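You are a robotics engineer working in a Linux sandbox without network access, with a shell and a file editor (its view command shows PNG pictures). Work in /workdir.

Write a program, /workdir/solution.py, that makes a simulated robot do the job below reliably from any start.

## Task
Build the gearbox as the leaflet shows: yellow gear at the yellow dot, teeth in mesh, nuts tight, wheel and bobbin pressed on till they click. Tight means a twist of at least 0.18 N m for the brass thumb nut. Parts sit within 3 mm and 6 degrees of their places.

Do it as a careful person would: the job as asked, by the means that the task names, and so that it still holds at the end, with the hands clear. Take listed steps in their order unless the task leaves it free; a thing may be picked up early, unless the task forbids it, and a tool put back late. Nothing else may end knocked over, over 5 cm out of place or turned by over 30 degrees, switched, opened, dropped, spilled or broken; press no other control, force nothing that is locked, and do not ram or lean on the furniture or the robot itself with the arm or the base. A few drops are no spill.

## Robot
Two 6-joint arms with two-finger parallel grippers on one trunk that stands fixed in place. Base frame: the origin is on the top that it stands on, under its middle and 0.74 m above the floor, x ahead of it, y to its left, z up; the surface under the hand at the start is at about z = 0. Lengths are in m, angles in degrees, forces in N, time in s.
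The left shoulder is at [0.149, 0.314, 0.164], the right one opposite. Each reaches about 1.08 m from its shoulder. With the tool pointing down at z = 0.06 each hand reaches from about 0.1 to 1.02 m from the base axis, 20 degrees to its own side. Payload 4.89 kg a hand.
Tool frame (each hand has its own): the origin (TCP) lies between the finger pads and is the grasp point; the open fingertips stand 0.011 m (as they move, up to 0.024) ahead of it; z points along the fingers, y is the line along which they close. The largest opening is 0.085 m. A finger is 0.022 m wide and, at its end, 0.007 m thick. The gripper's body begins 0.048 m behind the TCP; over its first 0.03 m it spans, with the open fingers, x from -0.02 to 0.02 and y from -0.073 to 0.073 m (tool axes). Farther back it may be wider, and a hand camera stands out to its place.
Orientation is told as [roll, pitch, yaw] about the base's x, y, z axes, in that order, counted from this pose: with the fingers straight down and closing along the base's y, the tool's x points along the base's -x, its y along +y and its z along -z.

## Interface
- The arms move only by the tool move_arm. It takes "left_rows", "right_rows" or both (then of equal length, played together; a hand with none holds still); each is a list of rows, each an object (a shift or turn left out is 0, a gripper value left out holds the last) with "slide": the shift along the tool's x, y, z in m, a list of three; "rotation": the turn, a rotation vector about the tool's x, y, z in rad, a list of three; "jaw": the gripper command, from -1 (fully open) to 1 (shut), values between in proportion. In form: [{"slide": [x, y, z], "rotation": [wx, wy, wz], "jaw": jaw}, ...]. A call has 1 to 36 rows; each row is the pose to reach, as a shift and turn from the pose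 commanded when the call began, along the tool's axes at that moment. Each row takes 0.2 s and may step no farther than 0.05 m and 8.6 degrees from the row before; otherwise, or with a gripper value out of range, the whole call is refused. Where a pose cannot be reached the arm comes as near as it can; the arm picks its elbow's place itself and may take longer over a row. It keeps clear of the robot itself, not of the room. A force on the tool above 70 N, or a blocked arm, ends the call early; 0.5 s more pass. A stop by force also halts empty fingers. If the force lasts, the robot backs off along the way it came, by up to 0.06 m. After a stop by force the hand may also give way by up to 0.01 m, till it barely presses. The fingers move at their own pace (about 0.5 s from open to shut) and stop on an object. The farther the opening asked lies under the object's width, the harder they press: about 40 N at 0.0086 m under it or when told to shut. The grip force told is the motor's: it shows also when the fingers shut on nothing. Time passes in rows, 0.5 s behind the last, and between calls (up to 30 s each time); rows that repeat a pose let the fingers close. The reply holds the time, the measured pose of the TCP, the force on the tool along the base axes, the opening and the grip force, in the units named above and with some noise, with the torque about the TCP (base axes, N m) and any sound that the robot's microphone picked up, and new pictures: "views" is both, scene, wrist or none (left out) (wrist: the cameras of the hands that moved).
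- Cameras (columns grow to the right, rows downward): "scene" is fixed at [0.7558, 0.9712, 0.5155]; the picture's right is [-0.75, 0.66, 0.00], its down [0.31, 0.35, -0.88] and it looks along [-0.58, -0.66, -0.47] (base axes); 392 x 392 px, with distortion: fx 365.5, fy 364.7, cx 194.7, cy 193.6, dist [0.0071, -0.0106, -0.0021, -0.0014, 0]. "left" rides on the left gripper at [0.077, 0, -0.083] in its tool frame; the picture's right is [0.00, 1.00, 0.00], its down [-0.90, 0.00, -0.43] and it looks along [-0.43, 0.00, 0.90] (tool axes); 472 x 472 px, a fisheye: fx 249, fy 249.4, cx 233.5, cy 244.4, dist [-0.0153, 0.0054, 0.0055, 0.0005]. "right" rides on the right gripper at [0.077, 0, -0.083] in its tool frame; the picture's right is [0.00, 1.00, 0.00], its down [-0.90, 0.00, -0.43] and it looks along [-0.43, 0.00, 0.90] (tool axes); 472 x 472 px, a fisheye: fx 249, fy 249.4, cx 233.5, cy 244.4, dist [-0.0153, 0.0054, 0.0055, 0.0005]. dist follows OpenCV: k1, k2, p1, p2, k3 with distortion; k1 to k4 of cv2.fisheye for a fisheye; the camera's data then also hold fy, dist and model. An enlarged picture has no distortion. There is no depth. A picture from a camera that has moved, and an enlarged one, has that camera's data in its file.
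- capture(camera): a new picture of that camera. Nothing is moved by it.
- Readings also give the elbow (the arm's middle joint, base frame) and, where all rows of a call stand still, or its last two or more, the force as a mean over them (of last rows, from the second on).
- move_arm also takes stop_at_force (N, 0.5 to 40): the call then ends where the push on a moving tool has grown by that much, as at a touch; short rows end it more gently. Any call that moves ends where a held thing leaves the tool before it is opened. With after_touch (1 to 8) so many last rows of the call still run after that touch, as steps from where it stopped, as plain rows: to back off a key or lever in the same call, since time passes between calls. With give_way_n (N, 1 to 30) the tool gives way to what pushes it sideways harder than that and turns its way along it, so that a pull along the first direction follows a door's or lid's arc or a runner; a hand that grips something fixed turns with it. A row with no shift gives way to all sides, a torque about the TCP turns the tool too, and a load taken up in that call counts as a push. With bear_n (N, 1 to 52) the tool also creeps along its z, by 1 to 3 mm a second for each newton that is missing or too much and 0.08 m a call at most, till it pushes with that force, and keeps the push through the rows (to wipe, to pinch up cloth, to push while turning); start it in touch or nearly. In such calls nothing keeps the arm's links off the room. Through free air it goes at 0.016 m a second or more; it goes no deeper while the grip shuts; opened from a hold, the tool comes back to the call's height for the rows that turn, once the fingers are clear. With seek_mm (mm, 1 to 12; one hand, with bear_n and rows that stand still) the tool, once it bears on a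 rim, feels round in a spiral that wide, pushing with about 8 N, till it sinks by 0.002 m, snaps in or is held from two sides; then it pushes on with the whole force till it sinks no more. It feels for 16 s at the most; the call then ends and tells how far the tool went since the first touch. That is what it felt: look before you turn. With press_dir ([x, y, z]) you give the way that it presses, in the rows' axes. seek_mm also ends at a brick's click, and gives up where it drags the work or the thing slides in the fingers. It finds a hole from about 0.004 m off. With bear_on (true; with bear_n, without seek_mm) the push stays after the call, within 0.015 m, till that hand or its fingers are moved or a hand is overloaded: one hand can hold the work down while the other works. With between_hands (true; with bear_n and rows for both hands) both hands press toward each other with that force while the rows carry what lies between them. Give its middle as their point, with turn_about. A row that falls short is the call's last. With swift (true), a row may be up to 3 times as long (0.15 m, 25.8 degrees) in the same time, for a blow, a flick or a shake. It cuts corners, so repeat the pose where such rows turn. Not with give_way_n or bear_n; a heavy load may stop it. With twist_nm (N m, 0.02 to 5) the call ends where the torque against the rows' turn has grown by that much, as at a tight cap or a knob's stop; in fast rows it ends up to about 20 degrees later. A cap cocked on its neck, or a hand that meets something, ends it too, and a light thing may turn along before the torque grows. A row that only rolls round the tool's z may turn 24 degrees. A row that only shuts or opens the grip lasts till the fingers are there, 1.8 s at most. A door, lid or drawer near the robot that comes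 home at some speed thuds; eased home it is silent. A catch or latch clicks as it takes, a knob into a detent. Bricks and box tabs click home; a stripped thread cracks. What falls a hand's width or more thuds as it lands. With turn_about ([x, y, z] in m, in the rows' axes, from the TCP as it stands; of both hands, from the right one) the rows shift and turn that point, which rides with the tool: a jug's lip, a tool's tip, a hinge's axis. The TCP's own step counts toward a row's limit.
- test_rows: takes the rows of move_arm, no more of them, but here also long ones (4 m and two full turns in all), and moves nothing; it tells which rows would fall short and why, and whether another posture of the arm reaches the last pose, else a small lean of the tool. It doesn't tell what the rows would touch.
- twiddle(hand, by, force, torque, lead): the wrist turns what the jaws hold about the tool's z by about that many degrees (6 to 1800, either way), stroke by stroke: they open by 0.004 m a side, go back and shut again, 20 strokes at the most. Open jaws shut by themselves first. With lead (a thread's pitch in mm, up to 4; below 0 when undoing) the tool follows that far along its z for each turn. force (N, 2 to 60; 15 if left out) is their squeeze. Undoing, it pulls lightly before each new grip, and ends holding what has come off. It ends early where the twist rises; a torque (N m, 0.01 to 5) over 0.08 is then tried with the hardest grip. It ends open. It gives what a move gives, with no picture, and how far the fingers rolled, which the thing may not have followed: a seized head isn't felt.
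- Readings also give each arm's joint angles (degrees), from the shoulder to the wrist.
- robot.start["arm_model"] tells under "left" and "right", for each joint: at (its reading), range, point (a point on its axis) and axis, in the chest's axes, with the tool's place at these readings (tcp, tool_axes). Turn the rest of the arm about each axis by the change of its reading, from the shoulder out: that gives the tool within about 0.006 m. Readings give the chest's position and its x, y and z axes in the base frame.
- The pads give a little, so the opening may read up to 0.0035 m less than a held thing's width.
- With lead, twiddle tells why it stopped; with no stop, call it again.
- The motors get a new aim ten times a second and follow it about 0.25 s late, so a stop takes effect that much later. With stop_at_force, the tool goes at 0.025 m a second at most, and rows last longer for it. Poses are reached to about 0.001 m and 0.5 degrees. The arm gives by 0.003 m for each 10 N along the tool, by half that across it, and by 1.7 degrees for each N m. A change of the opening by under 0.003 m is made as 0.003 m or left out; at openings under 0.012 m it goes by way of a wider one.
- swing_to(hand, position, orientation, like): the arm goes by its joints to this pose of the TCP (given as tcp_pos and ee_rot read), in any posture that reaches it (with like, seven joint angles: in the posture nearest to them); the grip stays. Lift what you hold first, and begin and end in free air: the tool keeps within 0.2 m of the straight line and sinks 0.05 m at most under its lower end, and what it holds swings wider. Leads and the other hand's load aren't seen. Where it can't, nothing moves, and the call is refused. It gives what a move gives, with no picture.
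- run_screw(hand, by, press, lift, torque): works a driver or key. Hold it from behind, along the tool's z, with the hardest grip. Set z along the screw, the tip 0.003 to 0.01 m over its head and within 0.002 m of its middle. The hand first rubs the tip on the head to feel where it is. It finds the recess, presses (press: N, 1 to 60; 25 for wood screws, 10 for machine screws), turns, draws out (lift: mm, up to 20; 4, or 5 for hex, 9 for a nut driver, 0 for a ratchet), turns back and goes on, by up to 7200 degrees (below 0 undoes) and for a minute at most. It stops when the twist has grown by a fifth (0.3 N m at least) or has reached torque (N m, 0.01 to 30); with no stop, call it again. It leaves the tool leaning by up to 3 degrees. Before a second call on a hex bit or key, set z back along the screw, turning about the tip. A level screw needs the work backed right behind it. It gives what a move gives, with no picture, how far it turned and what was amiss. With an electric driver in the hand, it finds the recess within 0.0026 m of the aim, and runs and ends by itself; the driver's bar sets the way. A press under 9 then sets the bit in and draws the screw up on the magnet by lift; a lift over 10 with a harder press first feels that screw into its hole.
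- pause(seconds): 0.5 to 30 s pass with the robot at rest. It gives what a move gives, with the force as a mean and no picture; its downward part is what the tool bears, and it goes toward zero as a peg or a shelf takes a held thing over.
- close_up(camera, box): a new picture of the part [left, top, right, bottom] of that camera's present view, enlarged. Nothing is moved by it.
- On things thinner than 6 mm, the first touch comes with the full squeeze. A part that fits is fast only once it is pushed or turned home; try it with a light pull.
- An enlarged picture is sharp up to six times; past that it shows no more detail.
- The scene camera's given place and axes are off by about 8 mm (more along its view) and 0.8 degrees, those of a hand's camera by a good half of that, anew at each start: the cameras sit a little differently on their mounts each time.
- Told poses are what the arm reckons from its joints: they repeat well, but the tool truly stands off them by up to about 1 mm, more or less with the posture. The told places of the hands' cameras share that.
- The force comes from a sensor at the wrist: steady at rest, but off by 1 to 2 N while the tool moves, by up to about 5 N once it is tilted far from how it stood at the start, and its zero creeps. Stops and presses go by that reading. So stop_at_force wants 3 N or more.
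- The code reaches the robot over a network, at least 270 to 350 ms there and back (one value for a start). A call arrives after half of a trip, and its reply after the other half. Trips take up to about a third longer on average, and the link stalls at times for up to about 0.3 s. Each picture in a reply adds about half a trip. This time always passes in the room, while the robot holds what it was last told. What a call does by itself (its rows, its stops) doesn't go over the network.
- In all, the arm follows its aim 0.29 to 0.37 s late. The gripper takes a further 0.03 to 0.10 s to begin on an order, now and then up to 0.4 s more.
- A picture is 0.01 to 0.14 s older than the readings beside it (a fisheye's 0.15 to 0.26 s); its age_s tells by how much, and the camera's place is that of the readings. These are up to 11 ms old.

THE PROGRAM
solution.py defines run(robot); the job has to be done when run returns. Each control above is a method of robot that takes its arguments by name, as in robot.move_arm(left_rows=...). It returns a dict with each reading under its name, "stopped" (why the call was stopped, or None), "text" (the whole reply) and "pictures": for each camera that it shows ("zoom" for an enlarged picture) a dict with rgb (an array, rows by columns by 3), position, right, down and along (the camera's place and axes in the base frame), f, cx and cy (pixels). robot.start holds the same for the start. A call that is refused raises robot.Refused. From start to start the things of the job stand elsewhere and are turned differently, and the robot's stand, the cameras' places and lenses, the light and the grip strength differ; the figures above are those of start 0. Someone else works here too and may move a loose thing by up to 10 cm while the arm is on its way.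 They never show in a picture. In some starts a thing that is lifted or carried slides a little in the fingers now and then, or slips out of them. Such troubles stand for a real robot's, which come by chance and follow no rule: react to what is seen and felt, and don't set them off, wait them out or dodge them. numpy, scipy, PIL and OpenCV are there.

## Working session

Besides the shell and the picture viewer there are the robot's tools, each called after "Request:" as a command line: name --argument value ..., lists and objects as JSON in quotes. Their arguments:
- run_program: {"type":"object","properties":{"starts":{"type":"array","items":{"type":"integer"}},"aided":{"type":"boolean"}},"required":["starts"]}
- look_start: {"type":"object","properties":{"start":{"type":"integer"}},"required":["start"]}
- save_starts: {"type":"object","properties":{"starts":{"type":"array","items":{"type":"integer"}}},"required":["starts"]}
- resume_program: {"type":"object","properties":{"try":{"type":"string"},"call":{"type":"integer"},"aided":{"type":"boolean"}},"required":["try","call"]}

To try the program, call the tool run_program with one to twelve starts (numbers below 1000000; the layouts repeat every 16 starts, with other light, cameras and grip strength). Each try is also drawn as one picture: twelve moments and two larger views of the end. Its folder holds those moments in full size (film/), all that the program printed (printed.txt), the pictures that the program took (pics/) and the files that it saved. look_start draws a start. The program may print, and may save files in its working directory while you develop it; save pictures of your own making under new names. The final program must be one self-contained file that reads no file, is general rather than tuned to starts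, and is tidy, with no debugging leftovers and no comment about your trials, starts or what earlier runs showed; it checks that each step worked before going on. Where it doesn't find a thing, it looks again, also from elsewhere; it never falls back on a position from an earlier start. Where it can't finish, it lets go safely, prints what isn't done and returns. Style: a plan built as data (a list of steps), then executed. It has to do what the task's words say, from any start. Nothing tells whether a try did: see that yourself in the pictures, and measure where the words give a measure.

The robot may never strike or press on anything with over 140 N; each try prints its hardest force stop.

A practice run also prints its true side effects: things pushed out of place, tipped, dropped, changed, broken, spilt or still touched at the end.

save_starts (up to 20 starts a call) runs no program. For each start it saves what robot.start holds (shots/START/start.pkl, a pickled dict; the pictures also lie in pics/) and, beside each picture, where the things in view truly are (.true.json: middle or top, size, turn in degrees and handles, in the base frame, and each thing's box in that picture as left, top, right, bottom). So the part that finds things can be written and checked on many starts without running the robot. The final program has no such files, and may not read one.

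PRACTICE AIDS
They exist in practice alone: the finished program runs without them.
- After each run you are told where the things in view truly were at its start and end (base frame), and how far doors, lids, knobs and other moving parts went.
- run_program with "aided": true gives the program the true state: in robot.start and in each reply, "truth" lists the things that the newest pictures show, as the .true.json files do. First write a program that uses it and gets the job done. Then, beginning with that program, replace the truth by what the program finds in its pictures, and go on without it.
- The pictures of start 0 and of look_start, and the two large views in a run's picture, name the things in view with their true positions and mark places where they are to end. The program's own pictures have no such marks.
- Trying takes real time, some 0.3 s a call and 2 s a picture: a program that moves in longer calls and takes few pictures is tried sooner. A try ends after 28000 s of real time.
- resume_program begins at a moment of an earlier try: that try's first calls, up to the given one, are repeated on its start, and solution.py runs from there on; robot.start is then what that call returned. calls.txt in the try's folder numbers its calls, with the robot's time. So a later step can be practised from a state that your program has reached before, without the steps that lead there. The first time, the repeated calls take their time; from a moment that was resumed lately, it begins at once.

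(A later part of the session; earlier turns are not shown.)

```bash
cd /workdir && cat src/d_arm.py src/f_grip.py
```

```text
# ------------------------------------------------------------------------------- room and arms

TRUNK = [Thing(Shape([block(100, 56, 0, 110, (-15, 0))]), pose()),
         Thing(Shape([drum(35, 0, 850)]), pose((-10, 0, 100), turn('y', -12.7)))]
COLUMN = Shape([drum(76, -164, 66)])


class Room:
    """What is known of the things round the robot."""

    def __init__(self):
        self.fixed = list(TRUNK)
        self.board = self.base = self.leaflet = None
        self.loose = []
        self.fitted = {}

    def place_kit(self, board, base):
        self.board, self.base, self.leaflet = board, base, Thing(LEAFLET, board @ LEAFLET_ON_BOARD)

    def things(self, but=None):
        if self.board is None:
            return self.fixed
        kit = [Thing(BOARD, self.board), Thing(RACK, self.board), Thing(BASE, self.base), self.leaflet]
        return self.fixed + kit + self.loose + self.fitted_things(but)

    def fitted_things(self, but=None):
        return [Thing(step.part, self.base @ place) for step, place in self.fitted.items() if step is not but]

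    def shift_board(self, shift):
        """Notes that the board has moved, and with it all that it bears."""
        def borne(thing):
            return self.ground(middle_of(thing)) > self.board[2, 3] + BOARD_TOP / 2

        self.loose = [Thing(thing.shape, shift @ thing.pose) if borne(thing) else thing for thing in self.loose]
        self.board, self.base = shift @ self.board, shift @ self.base

    def forget(self, thing):
        self.loose = [other for other in self.loose if other is not thing]

    def ground(self, points):
        """The height of the top on which a thing at each of these places would lie."""
        heights = np.full(points.shape[:-1], self.board[2, 3])
        for shape, frame in [(BOARD, self.board), (RACK, self.board), (BASE, self.base)] + self.fitted_things():
            local = carry(inverse(frame), points)
            for prism in (prism for prism in shape.prisms if prism.radius > 15):
                local[..., 2] = prism.box[:, 2].mean()
                heights = np.maximum(heights, np.where(prism.distance(local) < 0, frame[2, 3] + prism.high, -np.inf))
        return heights

    def sunk(self, thing):
        """How deep a thing would lie in the table, the board or the gearbox, or with its middle in the rack."""
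        points = carry(thing.pose, thing.shape.vertices)
        solids = [Thing(BOARD, self.board), Thing(BASE, self.base)] + self.fitted_things()
        gaps = [shape.distance(carry(inverse(frame), points)) for shape, frame in solids]
        in_rack = -RACK.distance(carry(inverse(self.board), middle_of(thing)))
        return max(-np.min([points[:, 2] - self.board[2, 3], *gaps]), in_rack)

    def clearance(self, centres, radii, yielding=()):
        """For each row of balls, how far it stays from the table and from the things on it,
        of which the `yielding` ones may be eased aside a little."""
        free = centres[..., 2] - (0 if self.board is None else self.board[2, 3])
        for thing in self.things():
            give = 9 * any(thing is other for other in yielding)
            free = np.minimum(free, thing.shape.distance(carry(inverse(thing.pose), centres)) + give)
        return (free - radii).min(-1)


class Arm:
    """One arm with its hand and camera."""

    WRIST, WRIST_LINK, SIDEWAYS, UPPER_ARM, FOREARM = 242, 100, 134, 425, 392
    ROW_TURN = 7.5

    def __init__(self, robot, side, room):
        self.robot, self.side, self.room = robot, side, room
        self.reading = dict(robot.start)
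        self.foot = 1000 * np.add(robot.start['chest position'], robot.start['arm_model'][side]['point'][0])
        self.outward = np.sign(self.foot[1])
        self.camera = Camera(robot.start['pictures'][side], self.tool)
        self.first_view = View(robot.start['pictures'][side], self.camera, self.tool, self.gap)
        self.aim = self.tool
        self.load = None
        self.shunned = []
        self.clicks = 0
        self.tare = self.upward_force
        room.fixed.append(Thing(COLUMN, pose(self.foot)))

    # Readings

    @property
    def tool(self):
        return pose(1000 * np.array(self.reading[self.side + '_tcp_pos']),
                    turn('xyz', self.reading[self.side + '_ee_rot']) @ FINGERS_DOWN)

    @property
    def gap(self):
        return 1000 * self.reading[self.side + '_finger_gap']

    @property
    def upward_force(self):
        return self.reading[self.side + '_force'][2]

    @property
    def held(self):
        """The part in the hand, where it is in the room."""
        return Thing(self.load.shape, self.tool @ self.load.pose)

    def hang(self):
        """How far the fingertips or the load stand ahead of the TCP."""
        ahead = carry(self.load.pose, self.load.shape.vertices)[:, 2].max() if self.load else 0
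        return max(ahead, tip_reach(self.gap))

    def fits(self, part):
        """Whether the opening is that of a grip on this part."""
        return -4.5 < self.gap - part.width < 2.5

    def call(self, control, **arguments):
        try:
            reply = getattr(self.robot, control)(**arguments)
        except self.robot.Refused as refusal:
            raise Trouble(f'{control} was refused: {refusal}')
        self.reading.update(reply)
        self.clicks += any(sound in str(reply.get('heard')) for sound in ('snap', 'click'))
        if self.load and ('left the tool' in (reply.get('stopped') or '') or self.gap < 4):
            name, self.load = self.load.shape.name, None
            raise Trouble(f'the {name} slipped out of the fingers')
        return reply

    # What the arm can do

    def swing(self, tools):
        """The heading of the plane in which the arm folds, and how far out in it the wrist lies."""
        wrist = backed(tools, self.WRIST)[..., :3, 3] - self.foot
        out = np.sqrt(np.maximum(length(wrist[..., :2]) ** 2 - self.SIDEWAYS ** 2, 0))
        return wrap(heading(wrist) + self.outward * np.degrees(np.arctan2(self.SIDEWAYS, out))), out

    def posture(self, tools):
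        """For each pose: how much the joints have to spare, the roll of the wrist, and points on the links."""
        swing, out = self.swing(tools)
        ahead, aside = compass(swing), -self.outward * compass(swing + 90)
        link = unit(self.outward * np.cross(aside, tools[:, :3, 2]))
        wrist = backed(tools, self.WRIST)[:, :3, 3]
        knuckle = wrist - self.WRIST_LINK * link
        far, high = dot(knuckle - self.foot, ahead), knuckle[:, 2] - self.foot[2]
        span = np.hypot(far, high)
        rise = np.arctan2(high, far) + np.arccos(np.clip(
            (span ** 2 + self.UPPER_ARM ** 2 - self.FOREARM ** 2) / (2 * self.UPPER_ARM * span), -1, 1))
        elbow = self.foot + self.UPPER_ARM * (np.cos(rise)[:, None] * ahead + np.sin(rise)[:, None] * UP)
        roll = np.degrees(np.arctan2(-dot(tools[:, :3, 1], link), -dot(tools[:, :3, 0], link)))
        spare = [out - 50, span - 162, 795 - span, 140 - np.degrees(rise), 165 - np.abs(swing), 168 - np.abs(roll)]
        forearm = knuckle - 127 * aside
        links = np.stack([wrist, knuckle, (knuckle + forearm) / 2, forearm, 0.75 * forearm + 0.25 * elbow], 1)
        bones = [(self.foot * [1, 1, 0], self.foot, 65), (self.foot, self.foot + 138 * aside[:, None], 60),
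                 (self.foot + 138 * aside[:, None], (elbow + 138 * aside)[:, None], 55)]
        hand = hand_balls(60)
        balls = np.concatenate([carry_each(tools, hand[:, :3]), links], 1)
        radii = np.r_[hand[:, 3], 50, 45, 45, 45, 40]
        spare += [(off_line(balls, start, end) - radii - radius).min(1) - 30 for start, end, radius in bones]
        return np.min(spare, 0), roll, links

    def clearance(self, tools, gap=None, laden=True, yielding=(), strain=0):
        """How far hand, load and wrist stay from everything at each pose; below 0 where it is out of reach."""
        balls = hand_balls(self.gap if gap is None else gap)
        if laden and self.load:
            outline = self.load.shape.points[::1 + len(self.load.shape.points) // 60]
            balls = np.vstack([balls, np.c_[carry(self.load.pose, outline), np.zeros(len(outline))]])
        spare, _, links = self.posture(tools)
        allowed = spare > -strain
        centres = np.concatenate([carry_each(tools[allowed], balls[:, :3]), links[allowed]], 1)
        free = np.full(len(tools), -100.0)
        free[allowed] = self.room.clearance(centres, np.r_[balls[:, 3], [60] * links.shape[1]], yielding)
        return free

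    def effort(self, tools):
        """What it costs to go to each pose: the way there, and much more if the like has failed before."""
        rolls = self.posture(np.concatenate([self.tool[None], tools]))[1]
        cost = apart(tools, self.tool)[0] / 5 + np.abs(rolls[1:] - rolls[0]) + tilt_of(tools @ spun(180, 'x'))
        for failed in self.shunned:
            distance, angle = apart(tools, failed)
            cost += 1000 * ((distance < 25) & (angle < 35))
        return cost

    # Routes

    def polar(self, tool):
        """A pose in the terms in which the arm moves best: swing, reach, height, lean and roll."""
        swing, out = self.swing(tool)
        rotation = turn('z', -swing) @ tool[:3, :3] @ FINGERS_DOWN
        lean = lean_of(rotation[:, 2])
        return np.array([swing, out, tool[2, 3], *lean.as_rotvec()[:2], heading(lean.inv().apply(rotation[:, 0]))])

    def from_polar(self, rows):
        swing, out, height, lean_x, lean_y, roll = rows.T
        lean = pose(rotation=Rotation.from_rotvec(np.c_[lean_x, lean_y, 0 * roll]).as_matrix())
        tools = spun(swing) @ lean @ facings(roll)
        wrist = self.foot + out[:, None] * compass(swing) - self.outward * self.SIDEWAYS * compass(swing + 90)
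        tools[:, :3, 3] = wrist + self.WRIST * tools[:, :3, 2]
        tools[:, 2, 3] = height
        return tools

    def in_rows(self, path, pace):
        """Thins a finely drawn path out to the poses of rows."""
        distance, angle = apart(path[1:], path[:-1])
        cost = np.cumsum(np.maximum(distance / pace, angle / self.ROW_TURN))
        marks = np.linspace(0, cost[-1], int(np.ceil(cost[-1] - 0.01)) + 1)[1:]
        return path[1:][np.minimum(np.searchsorted(cost, marks), len(cost) - 1)]

    def route(self, goal):
        """A free way to the goal, or None: up, across and down; if need be upright or drawn in on the way."""
        def free(tools):
            return self.clearance(tools, strain=strain).min()

        start, end = self.polar(self.aim), self.polar(goal)
        strain = 3 - min(self.posture(self.aim[None])[0][0], 0)
        margin = np.clip(free(np.array([self.aim, goal])) - 1, -50, 10)
        for upright, height in itertools.product(([], [1], [2], [1, 2]), (95, 115, 140, 190, 250, 320)):
            corners = np.array([start, start, end, end])
            corners[1:3, 2] = np.maximum(corners[1:3, 2], self.hang() + height)
            corners[upright, 3:5] = 0
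            up, across, down = (np.linspace(a, b, 961) for a, b in zip(corners, corners[1:]))
            up, down = self.from_polar(up), self.from_polar(down)
            if free(np.r_[up[::40], down[::40]]) < margin:
                continue
            bow = np.outer(np.sin(np.linspace(0, np.pi, len(across))), (0, 1, 0, 0, 0, 0))
            for way in (self.from_polar(across - drawn_in * bow) for drawn_in in (0, 70, 140, -70)):
                rolls = self.posture(np.r_[up, way, down][::16])[1]
                if np.abs(np.diff(rolls)).max() < 90 and free(np.r_[way[::16], raised(way[8::16], -10)]) > 14:
                    return np.concatenate([self.in_rows(up, 30), self.in_rows(way, 42), self.in_rows(down, 20)])
        return None

    # Moves

    def play(self, poses, gap=None, **options):
        """Takes the tool through these poses, a row each, and gives the last reply."""
        for first in range(0, len(poses), 20):
            steps = inverse(self.aim) @ poses[first:first + 20]
            rows = [{'slide': list(step[:3, 3] / 1000), 'rotation': list(Rotation.from_matrix(step[:3, :3]).as_rotvec())}
                    for step in steps]
            if gap is not None:
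                rows[0]['jaw'] = float(np.clip(1 - gap / 42.5, -1, 1))
            reply = self.call('move_arm', **{self.side + '_rows': rows}, **options)
            self.aim = self.aim @ steps[-1]
            if reply['stopped'] or 'bear_n' in options or apart(self.aim, self.tool)[0] > 4:
                self.aim = self.tool
                break
        return reply

    def line(self, goal, pace):
        """The poses on the straight way to the goal, `pace` mm apart."""
        distance, angle = apart(self.aim, goal)
        count = int(max(distance / pace, angle / self.ROW_TURN)) + 1
        return np.array([part_way(self.aim, goal, (k + 1) / count) for k in range(count)])

    def arrive(self, poses):
        """Plays the poses, lets the tool settle and makes sure that it got there."""
        stopped = self.play(np.concatenate([poses, poses[-1:]]))['stopped']
        distance, angle = apart(self.tool, poses[-1])
        if stopped or distance > 4 or angle > 3:
            self.shunned.append(poses[-1])
            raise Trouble(f'a move did not arrive ({stopped or "it fell short"})')
        # The tool scatters round the commanded pose, so its readings on average tell where that is.
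        self.aim = part_way(self.aim, self.tool, 0.3)
        self.tare = self.upward_force

    def move(self, goal, pace=25):
        self.arrive(self.line(goal, pace))

    def travel(self, goals, costs):
        """Goes to the cheapest of the goals to which there is a free way, and tells which that was."""
        for index in np.argsort(costs)[:25]:
            route = self.route(goals[index]) if np.isfinite(costs[index]) else None
            if route is not None:
                self.arrive(np.concatenate([route, goals[index][None]]))
                return index
        raise Trouble('there is no free way to where the hand is needed')

    def feel(self, goal, force, pace=4):
        """Goes straight toward the goal till the tool meets this force; tells whether it did."""
        return bool(self.play(self.line(goal, pace), stop_at_force=force)['stopped'])

    def bear(self, poses, force, **options):
        """Plays the poses while the tool bears straight down with this force."""
        self.play(np.array(poses), bear_n=force, press_dir=[float(-part) for part in self.aim[2, :3]], **options)

    def work_in(self):
        """Bears down, then feels round in ever wider spirals, till the load sinks in; tells whether it did."""
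        start = self.tool
        for force, options in ((13, {}), (9, {'seek_mm': 2.5}), (9, {'seek_mm': 5})):
            self.bear([self.aim] * 6, force, **options)
            if self.tool[2, 3] < start[2, 3] - 4:
                return True
            self.play(np.array([raised(start, 3)] * 3))
        return False

    def set_gap(self, gap):
        self.play(self.aim[None], gap)

    def ready_fingers(self, gap):
        """Sets the opening of the empty hand, after going up as far as the fingers need room for that."""
        tools = raised(self.aim, np.arange(0, 121, 15))
        free = np.min([self.clearance(tools, on_the_way, strain=10) for on_the_way in np.linspace(self.gap, gap, 4)], 0)
        if free[0] < 8 < free.max():
            self.move(tools[np.argmax(free > 8)])
        self.set_gap(gap)

    def weigh(self):
        """Lifts the load a little; if more than a loose part comes along, puts it back."""
        start = self.aim
        self.play(raised(start, np.array([2, 4, 4, 4])))
        if self.tare - self.upward_force > 3.5:
            self.play(self.line(start, 2))
            name, self.load = self.load.shape.name, None
            raise Trouble(f'the {name} does not come free')

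    def rise(self, height):
        """Goes straight up, if need be, till fingertips and load are at least this high."""
        self.aim = self.tool
        if self.load:
            self.weigh()
        lack = height - (self.aim[2, 3] - self.hang())
        if lack > 1:
            self.move(raised(self.aim, lack), 15)

    def park(self):
        goals = pose(self.foot * [1, 1, 0] + (340, self.outward * 130, 350)) @ facings(np.arange(-90, 91, 30))
        self.travel(goals, self.effort(goals))

    # Pictures

    def look_from(self, point, distance, yaw=None, pitch=0, unlike=()):
        """Aims the camera at a point: if it can, with this yaw and pitch and not as the views `unlike` did."""
        goals = pose(point) @ facings(np.arange(0, 360, 15) + (yaw or 0), (-20, 0, 12, 25, 40))
        goals = goals @ pose(-carry(self.camera.mount, distance * UP))
        eyes = (goals @ self.camera.mount)[:, :3, 3]
        costs = np.where(self.clearance(goals) > 15, 0, np.inf)
        if yaw is not None:
            costs += 10 * apart(goals, facings(yaw, pitch)[0])[1]
        for view in unlike:
            costs += 30 * np.maximum(36 - between(eyes - point, view.eye - point), 0)
        for _ in range(3):
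            with contextlib.suppress(Trouble):
                return self.travel(goals, costs + self.effort(goals))
        raise Trouble('the camera cannot be brought to where it is needed')

    def wide_view(self):
        picture = self.call('capture', camera=self.side)['pictures'][self.side]
        return View(picture, self.camera, self.tool, self.gap)

    def close_view(self, point, radius):
        """An enlarged picture of what lies within this radius of a point."""
        frame = self.tool @ self.camera.mount
        side = len(self.first_view.rgb) - 1
        half = int(np.clip(self.first_view.focal[0] * np.arctan2(radius, length(point - frame[:3, 3])), 40, 190))
        u, v = (int(value) for value in np.clip(self.first_view.project(point, frame), half, side - half))
        reply = self.call('close_up', camera=self.side, box=[u - half, v - half, u + half, v + half])
        return View(reply['pictures']['zoom'], self.camera, self.tool, self.gap)

# --------------------------------------------------------------------------------------- grips
# A grip is a pose of the tool in the part's frame.

def opening_for(part):
    return part.width + 13


def grip_yaws(part):
    return np.arange(0, 360, min(part.period or 15, 180))


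def straight_grips(thing):
    """The grips along a part's axis from above, with which it is fitted, and their costs."""
    part = thing.shape
    grips = pose((part.tips + tip_reach(part.width)) * UP) @ facings(grip_yaws(part))
    # Fingers that close level do not have to lift or press the part to centre it.
    return grips, 300 * np.abs((thing.pose @ grips)[:, 2, 1])


def ways_down(part, loads):
    """For each pose of a part in the tool's frame and each pitch of the tool: what it costs to
    put the part down so, and how far above the table it has to be let go."""
    tools, hand = facings(0, PITCHES), hand_balls(part.width)
    part_low = np.column_stack([lowest(tool @ loads, part.vertices) for tool in tools])
    fall = np.maximum(part_low - lowest(tools, hand[:, :3], hand[:, 3]) + 1.2, 0)
    lean = np.column_stack([tilt_of(tool @ loads) for tool in tools])
    if part.even:
        lean = np.minimum(lean, 180 - lean)
    cost = np.select([lean < part.rights + 3] + [np.abs(lean - rest) < 4 for rest in part.rests],
                     [lean] + [rest ** 2 / 12 for rest in part.rests], 3000 + 5 * lean)
    return np.where(fall < 6, cost + 25 * fall + PITCHES ** 2 / 60, np.inf), fall


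def slanted_grips(thing):
    """The grips at any slant to a part's axis, and their costs with what has to follow them."""
    part, frame = thing
    _, low, high = part.band
    yaws = grip_yaws(part)
    if 6 < tilt_of(frame) < 174:
        yaws = heading(np.cross(UP, frame[:3, 2]) @ frame[:3, :3]) + np.array([90, -90])
    tip = tip_reach(part.width)
    slants = facings(yaws, np.arange(-180, 180, 5))
    slants = slants[tilt_of(frame @ slants) > 115]
    offsets = pose([(x, 0, depth - tip) for x in (-6, -3, 0, 3, 6) for depth in (0, 1.5, 3, 5, 7, 10)])
    heights = np.linspace(low, high, 3 if high - low < 20 else 5)[1:-1]
    grips = combined(pose(np.outer(heights, UP)), slants, offsets)
    x, _, z = np.moveaxis(carry_each(inverse(grips), np.outer(np.arange(low + 0.25, high, 0.5), UP)), -1, 0)
    hold = ((np.abs(x) < PAD_HALF_WIDTH - 0.5) & (z < tip - 0.5) & (z > tip - PAD_LENGTH)).sum(1) / 2
    hand = hand_balls(part.width)
    useful = (hold > 3.5) & (lowest(frame @ grips, hand[:, :3], hand[:, 3]) > lowest(frame, part.vertices))
    grips, hold = grips[useful], hold[useful]
    slant = 180 - tilt_of(grips)
    restaging = 100 + ways_down(part, inverse(grips))[0].min(1)
    return grips, np.where(slant < part.slant, slant ** 2 / 30, restaging) + 900 / hold
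```

```bash
cd /workdir && sed -n 1,270p src/g_job.py
```

```text
# ------------------------------------------------------------------------------------- the job

class Job:
    HOVER = 12  # how far over its mouth a held part is measured
    CLEAR = 122  # a height above all of the gearbox
    TRIES = 8

    def __init__(self, robot):
        self.room = Room()
        self.arms = [Arm(robot, side, self.room) for side in ('left', 'right')]
        self.last_seen = None
        self.done = []

    # Finding things

    def find_kit(self):
        views = [arm.first_view for arm in self.arms]
        board = find_board(views)
        for place, arm in itertools.product([(450, 350, 0), (600, 250, 0), (350, 600, 0)], self.arms):
            if board.support > 0.42:
                break
            arm.look_from(np.multiply(place, [1, arm.outward, 1]), 500)
            views.append(arm.wide_view())
            board = find_board(views)
        if board.support < 0.35:
            raise Trouble('the kit board was not found')
        self.room.place_kit(board.pose, board.pose @ pose((*BASE_ON_BOARD, PLATE_TOP)))
        self.arm, idle = sorted(self.arms, key=lambda arm: length(arm.foot - self.room.base[:3, 3]))
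        idle.park()

    def measure_base(self, turned):
        """Looks at the base from all round, which gives both its pose and that of the camera on its mount."""
        guess, others, views, fits = self.room.base, self.room.fitted_things(), [], []
        for x, yaw, pitch, distance in ((-70, 0, 0, 200), (70, 0, 0, 200), (0, 0, 25, 300), (0, 90, 0, 250),
                                        (70, 180, 0, 200), (-70, 180, 0, 200), (0, 180, 25, 220)):
            with contextlib.suppress(Trouble):
                self.arm.look_from(carry(guess, (x, 0, 0)), distance, heading(guess[:3, 0]) + yaw + turned, pitch)
                view = self.arm.close_view(carry(guess, (x / 2, 0, 0)), 150)
                fit = find_base(view, guess, others)
                if fit.support > 0.27:
                    views.append(view)
                    fits.append(fit)
        alike = [[k for k, other in enumerate(fits) if apart(other.pose, fit.pose)[1] < 5] for fit in fits]
        chosen = max(alike, key=len, default=[])
        if len(chosen) < 3:
            return Fit(guess, 0.0)
        return calibrate([views[k] for k in chosen], [fits[k].pose for k in chosen], others)

    def sight_base(self, guess, distance, stray):
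        """The base's pose, as two views from this distance show it when it has strayed so far from the guess."""
        views = []
        for x, yaw in ((-70, 0), (70, 180)):
            self.arm.look_from(carry(guess, (x, 0, 0)), distance, heading(guess[:3, 0]) + yaw)
            views.append(self.arm.close_view(carry(guess, (x / 2, 0, 0)), 150 + stray))
        others = [Thing(step.part, guess @ place) for step, place in self.room.fitted.items()]
        others += [self.arm.held] if self.arm.load else []
        guesses = combined(pose(level_shifts(stray, 32)), guess, spun(np.arange(-6 - stray / 8, 6.1 + stray / 8, 1.5)))
        rough = search_poses(views, BASE, guesses, level_shifts(24, 1.5), 3, others)[0].pose
        fits = [fit_pose(views, BASE, start, (3, 3, 0, 0, 0, 1), others) for start in (guess, rough)]
        return max(fits, key=lambda fit: fit.support)

    def follow_base(self):
        """Measures anew where the base stands, since the board can be pushed along; if need be from farther off."""
        fit = self.sight_base(self.room.base, 220, 0)
        if fit.support < 0.27:
            fit = self.sight_base(self.sight_base(self.room.base, 350, 96).pose, 220, 0)
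        if fit.support > 0.27:
            self.room.shift_board(fit.pose @ inverse(self.room.base))

    def inspect(self, place, parts):
        """Looks closely at a place from two sides, or more if in doubt, and notes which of the parts lies there."""
        place = np.array([*place[:2], self.room.ground(place)])
        radius = max(part.extent for part in parts) + 20
        middle = place + min(max(part.height for part in parts) / 2, 20) * UP
        views, found, best = [], None, 0.0
        while len(views) < 2 or (len(views) < 4 and 0.38 < best < 0.52):
            self.arm.look_from(middle, max(190, 1.8 * radius), unlike=views)
            views.append(self.arm.close_view(middle, radius))
            if len(views) > 1:
                thing, support = identify(views[-2:], parts, place, self.room)
                if support > best:
                    found, best = thing, support
        found = [found] if best > 0.45 else []
        self.room.loose += found
        return found

    def stock(self, part):
        return [thing for thing in self.room.loose if thing.shape.kind is part]

    def missing(self, part):
        """How many parts of a kind are still needed and not known to lie anywhere."""
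        return sum(step.part is part and step not in self.room.fitted for step in PLAN) - len(self.stock(part))

    def overview(self, y, yaw):
        views = []
        for x in (-330, -165, 0, 165, 330):
            with contextlib.suppress(Trouble):
                self.arm.look_from(carry(self.room.board, (x, y, 0)), 300, heading(self.room.board[:3, 0]) + yaw, 25)
            views.append(self.arm.wide_view())
        return Overview(views, self.room)

    def take_stock(self, y, yaw, spare):
        """Looks over the table from along the line y of the board, then closely at what may be missing parts."""
        overview = self.overview(y, yaw)
        for colour in ('teal', 'red', 'blue', 'green', 'yellow', 'steel', 'black', 'white'):
            parts = [part for part in PARTS if part.colour == colour and self.missing(part) > 0]
            places = overview.places(colour, sum(map(self.missing, parts)) + spare) if parts else []
            if AXLE in parts:
                places = list(carry(self.room.board, RACK_HOLES)) + places
            for place in places:
                wanted = [part for part in parts if self.missing(part) > 0]
                if wanted and all(length((middle_of(thing) - place)[:2]) > 14 for thing in self.room.loose):
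                    with contextlib.suppress(Trouble):
                        overview.leave_out(self.inspect(place, wanted))

    def search(self, parts):
        """Takes stock from one side after another, till none of these parts is missing."""
        for y, yaw, spare in ((20, 90, 1), (-120, 0, 3), (-40, 180, 6)):
            if any(self.missing(part) > 0 for part in parts):
                self.take_stock(y, yaw, spare)

    # Handling parts

    def weigh_grips(self, thing, grips, gap, yielding):
        """What it costs the arm to take a thing by each of these grips, and the poses from which it would begin."""
        arm, part, tools = self.arm, thing.shape, thing.pose @ grips
        depth = tip_reach(part.width) - lowest(inverse(grips), part.vertices)
        hovers = tools @ pose(np.outer(-depth - 18, UP))
        free = np.min([arm.clearance(tools, part.width + 5, yielding=yielding),
                       arm.clearance(tools, gap, yielding=yielding),
                       arm.clearance((tools + hovers) / 2, gap, yielding=yielding),
                       arm.clearance(hovers, gap) - 4], 0)
        return np.where(free > 0.8, 30 / np.maximum(free, 0.8) + arm.effort(hovers) / 2, np.inf), hovers

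    def choose_grips(self, thing):
        """The grips of a thing that the hand can take, their costs, the poses from which they begin, and the
        opening. Where it lies in a crowd, the fingers open less and may ease its neighbours aside."""
        part = thing.shape
        neighbours = [other for other in self.room.loose if other is not thing]
        manners = (opening_for(part), []), (part.width + 6, []), (part.width + 6, neighbours)
        for (gap, yielding), kind in itertools.product(manners, (straight_grips, slanted_grips)):
            grips, merits = kind(thing)
            merits = merits + (180 - tilt_of(thing.pose @ grips)) ** 2 / 60
            order = np.argsort(merits)[:min(np.isfinite(merits).sum(), 12000)]
            for batch in (order[first:first + 2000] for first in range(0, len(order), 2000)):
                costs, hovers = self.weigh_grips(thing, grips[batch], gap, yielding)
                costs += merits[batch]
                if costs.min() < (250 if kind is straight_grips else np.inf):
                    return grips[batch], costs, hovers, gap
        return None

    def choose_shove(self, thing):
        """How a thing can be slid to where it can be taken: pinched just as it lies, or else under the shut fingertips.
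        Gives the opening, the shift, the poses from which the tool may begin, and the room at each."""
        part, middle = thing.shape, middle_of(thing)
        heights = carry(thing.pose, part.vertices)[:, 2]
        manners = [(2 * part.extent + 8, max(middle[2], heights.min() + 11)), (0, heights.max() + 14)]
        hands = facings(np.arange(0, 360, 15), np.arange(0, 61, 5))
        for gap, height in (manner for manner in manners if manner[0] < 85):
            tools = pose((*middle[:2], height)) @ hands @ pose((6, 0, 4 - tip_reach(gap)))
            for shift in sorted(level_shifts(50, 12.5), key=length)[1:]:
                there, shift = Thing(part, pose(shift) @ thing.pose), shift + 8 * unit(shift)
                free = np.min([self.arm.clearance(pose(along) @ backed(tools, back), gap, strain=10)
                               for along in (0 * shift, shift) for back in (0, 70)], 0)
                if free.max() > 3 and self.room.sunk(there) < 2 and self.choose_grips(there):
                    return gap, shift, tools[free > 3], free[free > 3]
        raise Trouble(f'the {part.name} lies where the hand cannot take it')

    def shove(self, thing):
        arm = self.arm
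        self.room.forget(thing)
        gap, shift, tools, free = self.choose_shove(thing)
        hovers = backed(tools, 70)
        arm.ready_fingers(gap)
        arm.feel(tools[arm.travel(hovers, 600 / free + arm.effort(hovers))], 6)
        if gap:
            arm.set_gap(0)
            arm.feel(pose(shift) @ arm.aim, 10)
            arm.set_gap(gap)
        elif arm.feel(raised(arm.aim, -16), 4):
            arm.bear(arm.line(pose(shift) @ arm.aim, 4), 5)
        self.last_seen = middle_of(thing) + shift
        arm.move(backed(raised(arm.aim, 6), 70), 15)

    def pick(self, thing):
        arm, part = self.arm, thing.shape
        self.last_seen = middle_of(thing)
        choices = self.choose_grips(thing)
        if not choices:
            self.shove(thing)
            raise Trouble(f'the {part.name} lay where the hand could not take it')
        grips, costs, hovers, gap = choices
        try:
            arm.ready_fingers(gap)
            choice = arm.travel(hovers, costs)
        finally:
            self.room.forget(thing)
        view, others = arm.close_view(middle_of(thing), part.extent + 12), self.room.things()
        rough = search_poses([view], part, [thing.pose], level_shifts(12, 1), 1.5, others)[0].pose
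        fit = fit_pose([view], part, rough, (1, 1, 0, 0, 0, 0), others, pose(middle_of(thing)))
        if fit.support < 0.35 or apart(fit.pose, thing.pose)[0] > 3.5:
            raise Trouble(f'the {part.name} is no longer where it was seen')
        goal = fit.pose @ grips[choice]
        arm.feel(goal, 6)
        if apart(arm.tool, goal)[0] > 2.5:
            arm.shunned.append(hovers[choice])
            arm.move(hovers[choice])
            raise Trouble(f'the fingers met something on their way to the {part.name}')
        arm.set_gap(0)
        if not arm.fits(part):
            raise Trouble(f'the fingers did not close on the {part.name}')
        arm.load = Thing(part, inverse(arm.tool) @ fit.pose)
        arm.weigh()
        arm.move(raised(arm.aim, 20), 10)

    def spare_places(self, part):
        """Bare spots on the table beside the board, each with a yaw at which the hand can tilt both ways there."""
        spots = carry(self.room.board, grid(np.arange(-440, 441, 40), np.arange(-240, 41, 40)).reshape(-1, 3))
        spots = spots[self.room.clearance(spots[:, None] + 200 * UP, 0) > 100]
        probes = spots[:, None] + 8 * UP + np.r_[[0 * UP], (part.extent + 35) * compass(np.arange(0, 360, 20))]
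        places = combined(pose(spots[self.room.clearance(probes, 0) > 7]), spun(np.arange(0, 360, 30)))
        tilted = combined(raised(places, 40), facings(0, (-45, 0, 45)))
        return places[(self.arm.clearance(tilted, opening_for(part), laden=False) > 0).reshape(-1, 3).all(1)]

    def set_down(self):
        """Puts the held part on a bare spot, as near to upright as the grip allows, and looks how it lies."""
        arm, part = self.arm, self.arm.load.shape
        costs, falls = (column[0] for column in ways_down(part, arm.load.pose[None]))
        ways = [way for way in np.argsort(costs)[:4] if np.isfinite(costs[way])]
        places = self.spare_places(part)
        if not ways or not len(places):
            raise Trouble(f'the {part.name} cannot be put down')
        costs, falls = np.tile(costs[ways], len(places)), np.tile(falls[ways], len(places))
        spots = np.repeat(places[:, :3, 3], len(ways), 0)
        turns = pose(rotation=combined(places, facings(0, PITCHES[ways]), arm.load.pose)[:, :3, :3])
        goals = resting(part, turns, spots + np.outer(falls, UP)) @ inverse(arm.load.pose)
        hovers = raised(goals, 25)
        free = np.minimum(arm.clearance(goals, opening_for(part), laden=False), arm.clearance(hovers) - 14)
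        costs = (4 * costs + arm.effort(hovers) + length(spots - self.room.base[:3, 3]) / 2
                 + 200 * (length(spots - self.last_seen) < 50))
        choice = arm.travel(hovers, np.where(free > 0.3, costs, np.inf))
        self.measure_load()
        height = lowest(arm.held.pose, part.vertices) - 0.4 - spots[choice, 2]
        arm.feel(raised(arm.aim, (falls[choice] or -2) - height), 4)
        self.last_seen = middle_of(arm.held)
        arm.load = None
        arm.set_gap(opening_for(part))
        arm.move(raised(backed(arm.aim, part.height), 12), 12)
        self.inspect(self.last_seen, [part.kind])

    def measure_load(self):
        """Finds how the part sits in the fingers. That it has slid or swung takes the better support to believe."""
        arm, (part, held) = self.arm, self.arm.held
        views, others = [arm.close_view(middle_of(arm.held), part.extent + 15)], self.room.things()
        axes, spin = arm.tool[:3, :3], 2 if part.period else 0
        pivot = pose(carry(held, (part.tips + 4) * UP), axes)
        swings = pivot @ spun(np.arange(-42, 43, 3), 'y') @ inverse(pivot) @ held
        slides = grid(np.arange(-10, 11), np.arange(-5, 18)).reshape(-1, 3)[:, [0, 2, 1]] @ axes.T
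        swung = [rough.pose for rough in search_poses(views, part, swings, slides, 1.3, others)[:5]]
        slid = [*raised(held, np.arange(-15, 5, 1.5)), search_poses(views, part, [held], slides, 1.3, others)[0].pose]
        fit = Fit(held, 0.0)
        for guesses, slack, odds in (([held], (0.7, 1, 0.3, 0.4, 0.7), 1), (slid, (1, 1, 1.5, 0.4, 0.7), 1.12),
                                     (swung, (2, 1, 3, 0.4, 4), 1.25)):
            other = max((fit_pose(views, part, guess, (*slack, spin), others, pivot, (1.6, 1.1, 0.8, 0.6))
                         for guess in guesses), key=lambda fit: fit.support)
            before, after = (views[0].project(carry(frame, part.vertices)) for frame in (fit.pose, other.pose))
            moved = length(after - before).max() / views[0].scale(pivot[:3, 3])
            if other.support > odds * fit.support and (moved > 1.2 or not fit.support):
```

```bash
cd /workdir && sed -n 271,530p src/g_job.py
```

```text
                fit = other
        if fit.support > 0.3:
            arm.load = Thing(part, inverse(arm.tool) @ fit.pose)
        return fit.support > 0.3

    # Fitting parts

    def place_of(self, step, height, spin=0):
        return self.room.base @ pose((step.x, 0, height)) @ spun(spin)

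    def on_gearbox(self, frame):
        return inverse(self.room.base) @ frame

    def approaches(self, step):
        """The spins with which the held part can be fitted, the tool's poses above its place, and their costs.
        Gears go on with a tooth toward +x, so that they mesh."""
        arm, part = self.arm, step.part
        across = heading(inverse(arm.load.pose)[:3, 1])
        spins = np.arange(0, 360, part.period) if part.period else np.arange(0, 360, 15) - across
        tools = self.place_of(step, step.mouth + self.HOVER, spins) @ inverse(arm.load.pose)
        seated = raised(tools, step.rest - step.mouth - self.HOVER)
        costs = arm.effort(tools) + 400 * np.abs(self.on_gearbox(tools)[:, 0, 1])
        free = np.minimum(arm.clearance(seated, opening_for(part), laden=False), arm.clearance(tools))
        return spins, tools, np.where((free > 0.5) & (180 - tilt_of(arm.load.pose) < part.slant + 3), costs, np.inf)

    def bring(self, step):
        """Fetches the part, grips it anew till it can be fitted, and lines it up over its place."""
        arm, part = self.arm, step.part
        for _ in range(6):
            if not arm.load:
                self.search([part])
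                if not self.stock(part):
                    raise Trouble(f'no {part.name} is to be seen')
                self.pick(min(self.stock(part), key=lambda thing: length(middle_of(thing) - arm.tool[:3, 3])))
            spins, tools, costs = self.approaches(step)
            if costs.min() < np.inf:
                choice = arm.travel(tools, costs)
                self.last_seen = middle_of(arm.held)
                if self.measure_load() and self.approaches(step)[2].min() < np.inf:
                    goal = self.place_of(step, step.mouth + 3, spins[choice]) @ inverse(arm.load.pose)
                    arm.move(goal, 8)
                    return
            self.set_down()
        raise Trouble(f'no good grip on the {part.name} was found')

    def sight(self, step, views):
        """The best fit of the step's part anywhere on the axis of its place."""
        part, others = step.part, self.room.things(step)
        heights = np.outer(np.arange(-3, step.mouth + 4 - step.seat), UP)
        spins = np.eye(4)[None] if part is BAR else spins_of(part, 1.5)
        rough = search_poses(views, part, self.place_of(step, step.seat) @ spins, heights, 1.5, others)[0].pose
        fit = fit_pose(views, part, rough, (0.4, 0.4, 2, 0.3, 0.3, 2 if part.period else 0), others)
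        return Fit(fit.pose, fit.support * ramp(colour_share(views, part, fit.pose), 0.05, 0.3))

    def lower(self, step):
        """Lets the held part slide down to its rest, and eases it on where it catches; tells whether it caught."""
        arm, part, worked = self.arm, step.part, False
        low, high = step.seat - 4.5, step.rest + min(4.5, 0.4 * (step.mouth - step.rest))
        for attempt in range(5):
            if not arm.feel(raised(arm.aim, step.rest - 8 - self.on_gearbox(arm.held.pose)[2, 3]), 8):
                raise Trouble(f'the {part.name} came to no rest')
            height = self.on_gearbox(arm.held.pose)[2, 3]
            if not low < height < high:
                fit = self.sight(step, [arm.close_view(middle_of(arm.held), part.extent + 20)])
                height = self.on_gearbox(fit.pose)[2, 3] if fit.support > 0.5 else height
            if low < height < high:
                return attempt > 0
            if part in (RED, YELLOW) and step.rest < height < step.rest + 15:
                axis = pose(arm.held.pose[:3, 3])
                arm.move(raised(arm.aim, 2))
                arm.move(axis @ spun(0.3 * part.period) @ inverse(axis) @ arm.aim)
            elif worked or height < step.rest or not arm.work_in():
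                break
            else:
                worked = True
        raise Trouble(f'the {part.name} does not go on')

    def release(self, step):
        arm = self.arm
        arm.load = None
        arm.set_gap(opening_for(step.part))
        arm.rise(self.CLEAR)

    def review(self, step):
        """Looks at the step's place, notes what is there, and gives the part's height; None if it is not there."""
        arm, part = self.arm, step.part
        middle = carry(self.place_of(step, step.rest), part.middle)
        self.room.loose = [thing for thing in self.room.loose
                           if thing.shape is not part or length((middle_of(thing) - middle)[:2]) > 8]
        self.room.fitted[step] = pose((step.x, 0, step.rest))
        views = []
        for _ in range(3):
            if views or length((arm.tool[:3, 3] - middle)[:2]) > 20:
                arm.look_from(middle, max(190, 2 * part.extent), unlike=views)
            views.append(arm.close_view(middle, part.extent + 25))
            fit = self.sight(step, views[-2:])
            height = self.on_gearbox(fit.pose)[2, 3]
            if fit.support > 0.4 and step.seat - 3 < height < step.rest + 3:
                spin = heading(self.on_gearbox(fit.pose)[:3, 0])
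                self.room.fitted[step] = self.on_gearbox(self.place_of(step, max(height, step.seat), spin))
                return height
        del self.room.fitted[step]
        if fit.support > 0.45:
            self.room.loose.append(Thing(part, fit.pose))
        return None

    def on_axis(self, step, height):
        """The tool, turned as it is now, pointing down at a height on the axis of the step's place."""
        return self.place_of(step, height) @ facings(heading(-self.on_gearbox(self.arm.tool)[:3, 0]))[0]

    def straight_over(self, step, height, gap):
        """Brings the fingertips, pointing down, to a height on the axis of the step's place."""
        arm = self.arm
        arm.rise(self.CLEAR)
        arm.set_gap(gap)
        tools = self.place_of(step, height + tip_reach(gap)) @ facings(np.arange(0, 360, 15))
        arm.travel(tools, np.where(arm.clearance(tools) > 0.5, arm.effort(tools), np.inf))

    def tighten(self, step):
        """Runs the nut down its stud and makes sure that it stands the twist asked for."""
        arm = self.arm
        self.straight_over(step, step.rest + NUT.height + 10, opening_for(NUT))
        for _ in range(6):
            arm.move(self.on_axis(step, step.seat + 6 + tip_reach(NUT.width)), 8)
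            reply = arm.call('twiddle', hand=arm.side, by=1260, force=15, torque=1.6 * TIGHT, lead=1.0)
            arm.aim = arm.tool
            if reply['stopped'] and self.stands_twist():
                break
        else:
            raise Trouble('the nut does not get tight')
        arm.rise(self.CLEAR)
        self.follow_base()
        height = self.review(step)
        if height is None or height > step.seat + 3:
            raise Trouble('the nut is not down on the bar')

    def stands_twist(self):
        """Whether the nut between the fingers stays put under more than the twist asked for."""
        arm = self.arm
        arm.set_gap(0)
        start = arm.tool
        held = arm.fits(NUT) and arm.play(arm.aim @ spun(np.arange(0.5, 12, 0.5)), twist_nm=1.3 * TIGHT)['stopped']
        turned = apart(arm.tool, start)[1]
        arm.set_gap(opening_for(NUT))
        return bool(held) and turned < 8

    def press_home(self, step):
        """Presses on the part's top with the shut fingers, harder each time, till it clicks."""
        arm = self.arm
        if not arm.clicks:
            self.straight_over(step, step.rest + step.part.height + 10, 0)
            for force in (16, 28, 40):
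                if not arm.clicks:
                    arm.feel(self.on_axis(step, step.seat + step.part.height + 6), force, 1.5)
            if not arm.clicks:
                arm.bear([arm.aim] * 10, 50)
            arm.rise(self.CLEAR)
            arm.set_gap(opening_for(step.part))
        if not arm.clicks:
            raise Trouble(f'the {step.part.name} did not click')
        if self.review(step) is None:
            raise Trouble(f'the {step.part.name} is not in its place')

    # Carrying out the plan

    def recover(self, step, regrip):
        """Gets the hand clear after trouble, and finds out what has become of the base and the step's part."""
        arm = self.arm
        arm.aim = arm.tool
        places = np.array([self.last_seen, carry(arm.tool, tip_reach(arm.gap) * UP)])
        if not arm.load:
            arm.set_gap(max(arm.gap + 10, 40))
        arm.rise(self.CLEAR)
        at_place = length((places - self.place_of(step, 0)[:3, 3])[:, :2]).min() < 30
        self.follow_base()
        if at_place and not arm.load:
            self.review(step)
        if arm.load and regrip:
            self.set_down()
        for place in places:
            if not arm.load and self.missing(step.part) > 0:
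                self.inspect(place, [step.part])

    def carry_out(self, step):
        self.arm.clicks, self.last_seen = 0, self.place_of(step, 0)[:3, 3]
        for attempt in range(self.TRIES):
            try:
                if attempt:
                    self.recover(step, regrip=attempt % 2 == 0)
                if step not in self.room.fitted:
                    if self.arm.clicks and step.finish == 'press_home':
                        raise Trouble(f'the {step.part.name} clicked but is not seen in its place')
                    self.bring(step)
                    caught = self.lower(step)
                    self.release(step)
                    if caught:
                        self.follow_base()
                    if self.review(step) is None:
                        raise Trouble(f'the {step.part.name} is not in its place')
                if step.finish:
                    getattr(self, step.finish)(step)
                self.done.append(step)
                return
            except Trouble as trouble:
                print(f'{step.label}: {trouble}')
        raise Trouble(f'gave up after {self.TRIES} tries')

    def prepare(self):
        self.find_kit()
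        for turned in (0, 30, -30):
            base = self.measure_base(turned)
            if base.support > 0.28:
                break
        else:
            raise Trouble('the base was not found')
        end_for_end = spun(180 * (apart(base.pose, self.room.base)[1] > 90))
        self.room.place_kit(base.pose @ end_for_end @ pose(-np.array([*BASE_ON_BOARD, PLATE_TOP])), base.pose)
        self.search(PARTS)

    def leave(self):
        """Lets go of whatever is held, without dropping it, and takes the hand away."""
        arm = self.arm
        for action in (self.set_down, self.let_go):
            if arm.load:
                with contextlib.suppress(Trouble):
                    arm.rise(self.CLEAR)
                    action()
        with contextlib.suppress(Trouble):
            if not arm.load:
                arm.set_gap(arm.gap + 13)
            arm.rise(self.CLEAR)
            arm.park()

    def let_go(self):
        self.arm.feel(raised(self.arm.aim, -self.arm.aim[2, 3]), 5)
        self.arm.load = None


def run(robot):
    job = Job(robot)
    try:
        job.prepare()
        for step in PLAN:
            job.carry_out(step)
    except Trouble as trouble:
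        print(f'Stopped: {trouble}')
    finally:
        job.leave()
    undone = [step.label for step in PLAN if step not in job.done]
    print('Not done: ' + ', '.join(undone) if undone else 'The gearbox is built.')
```

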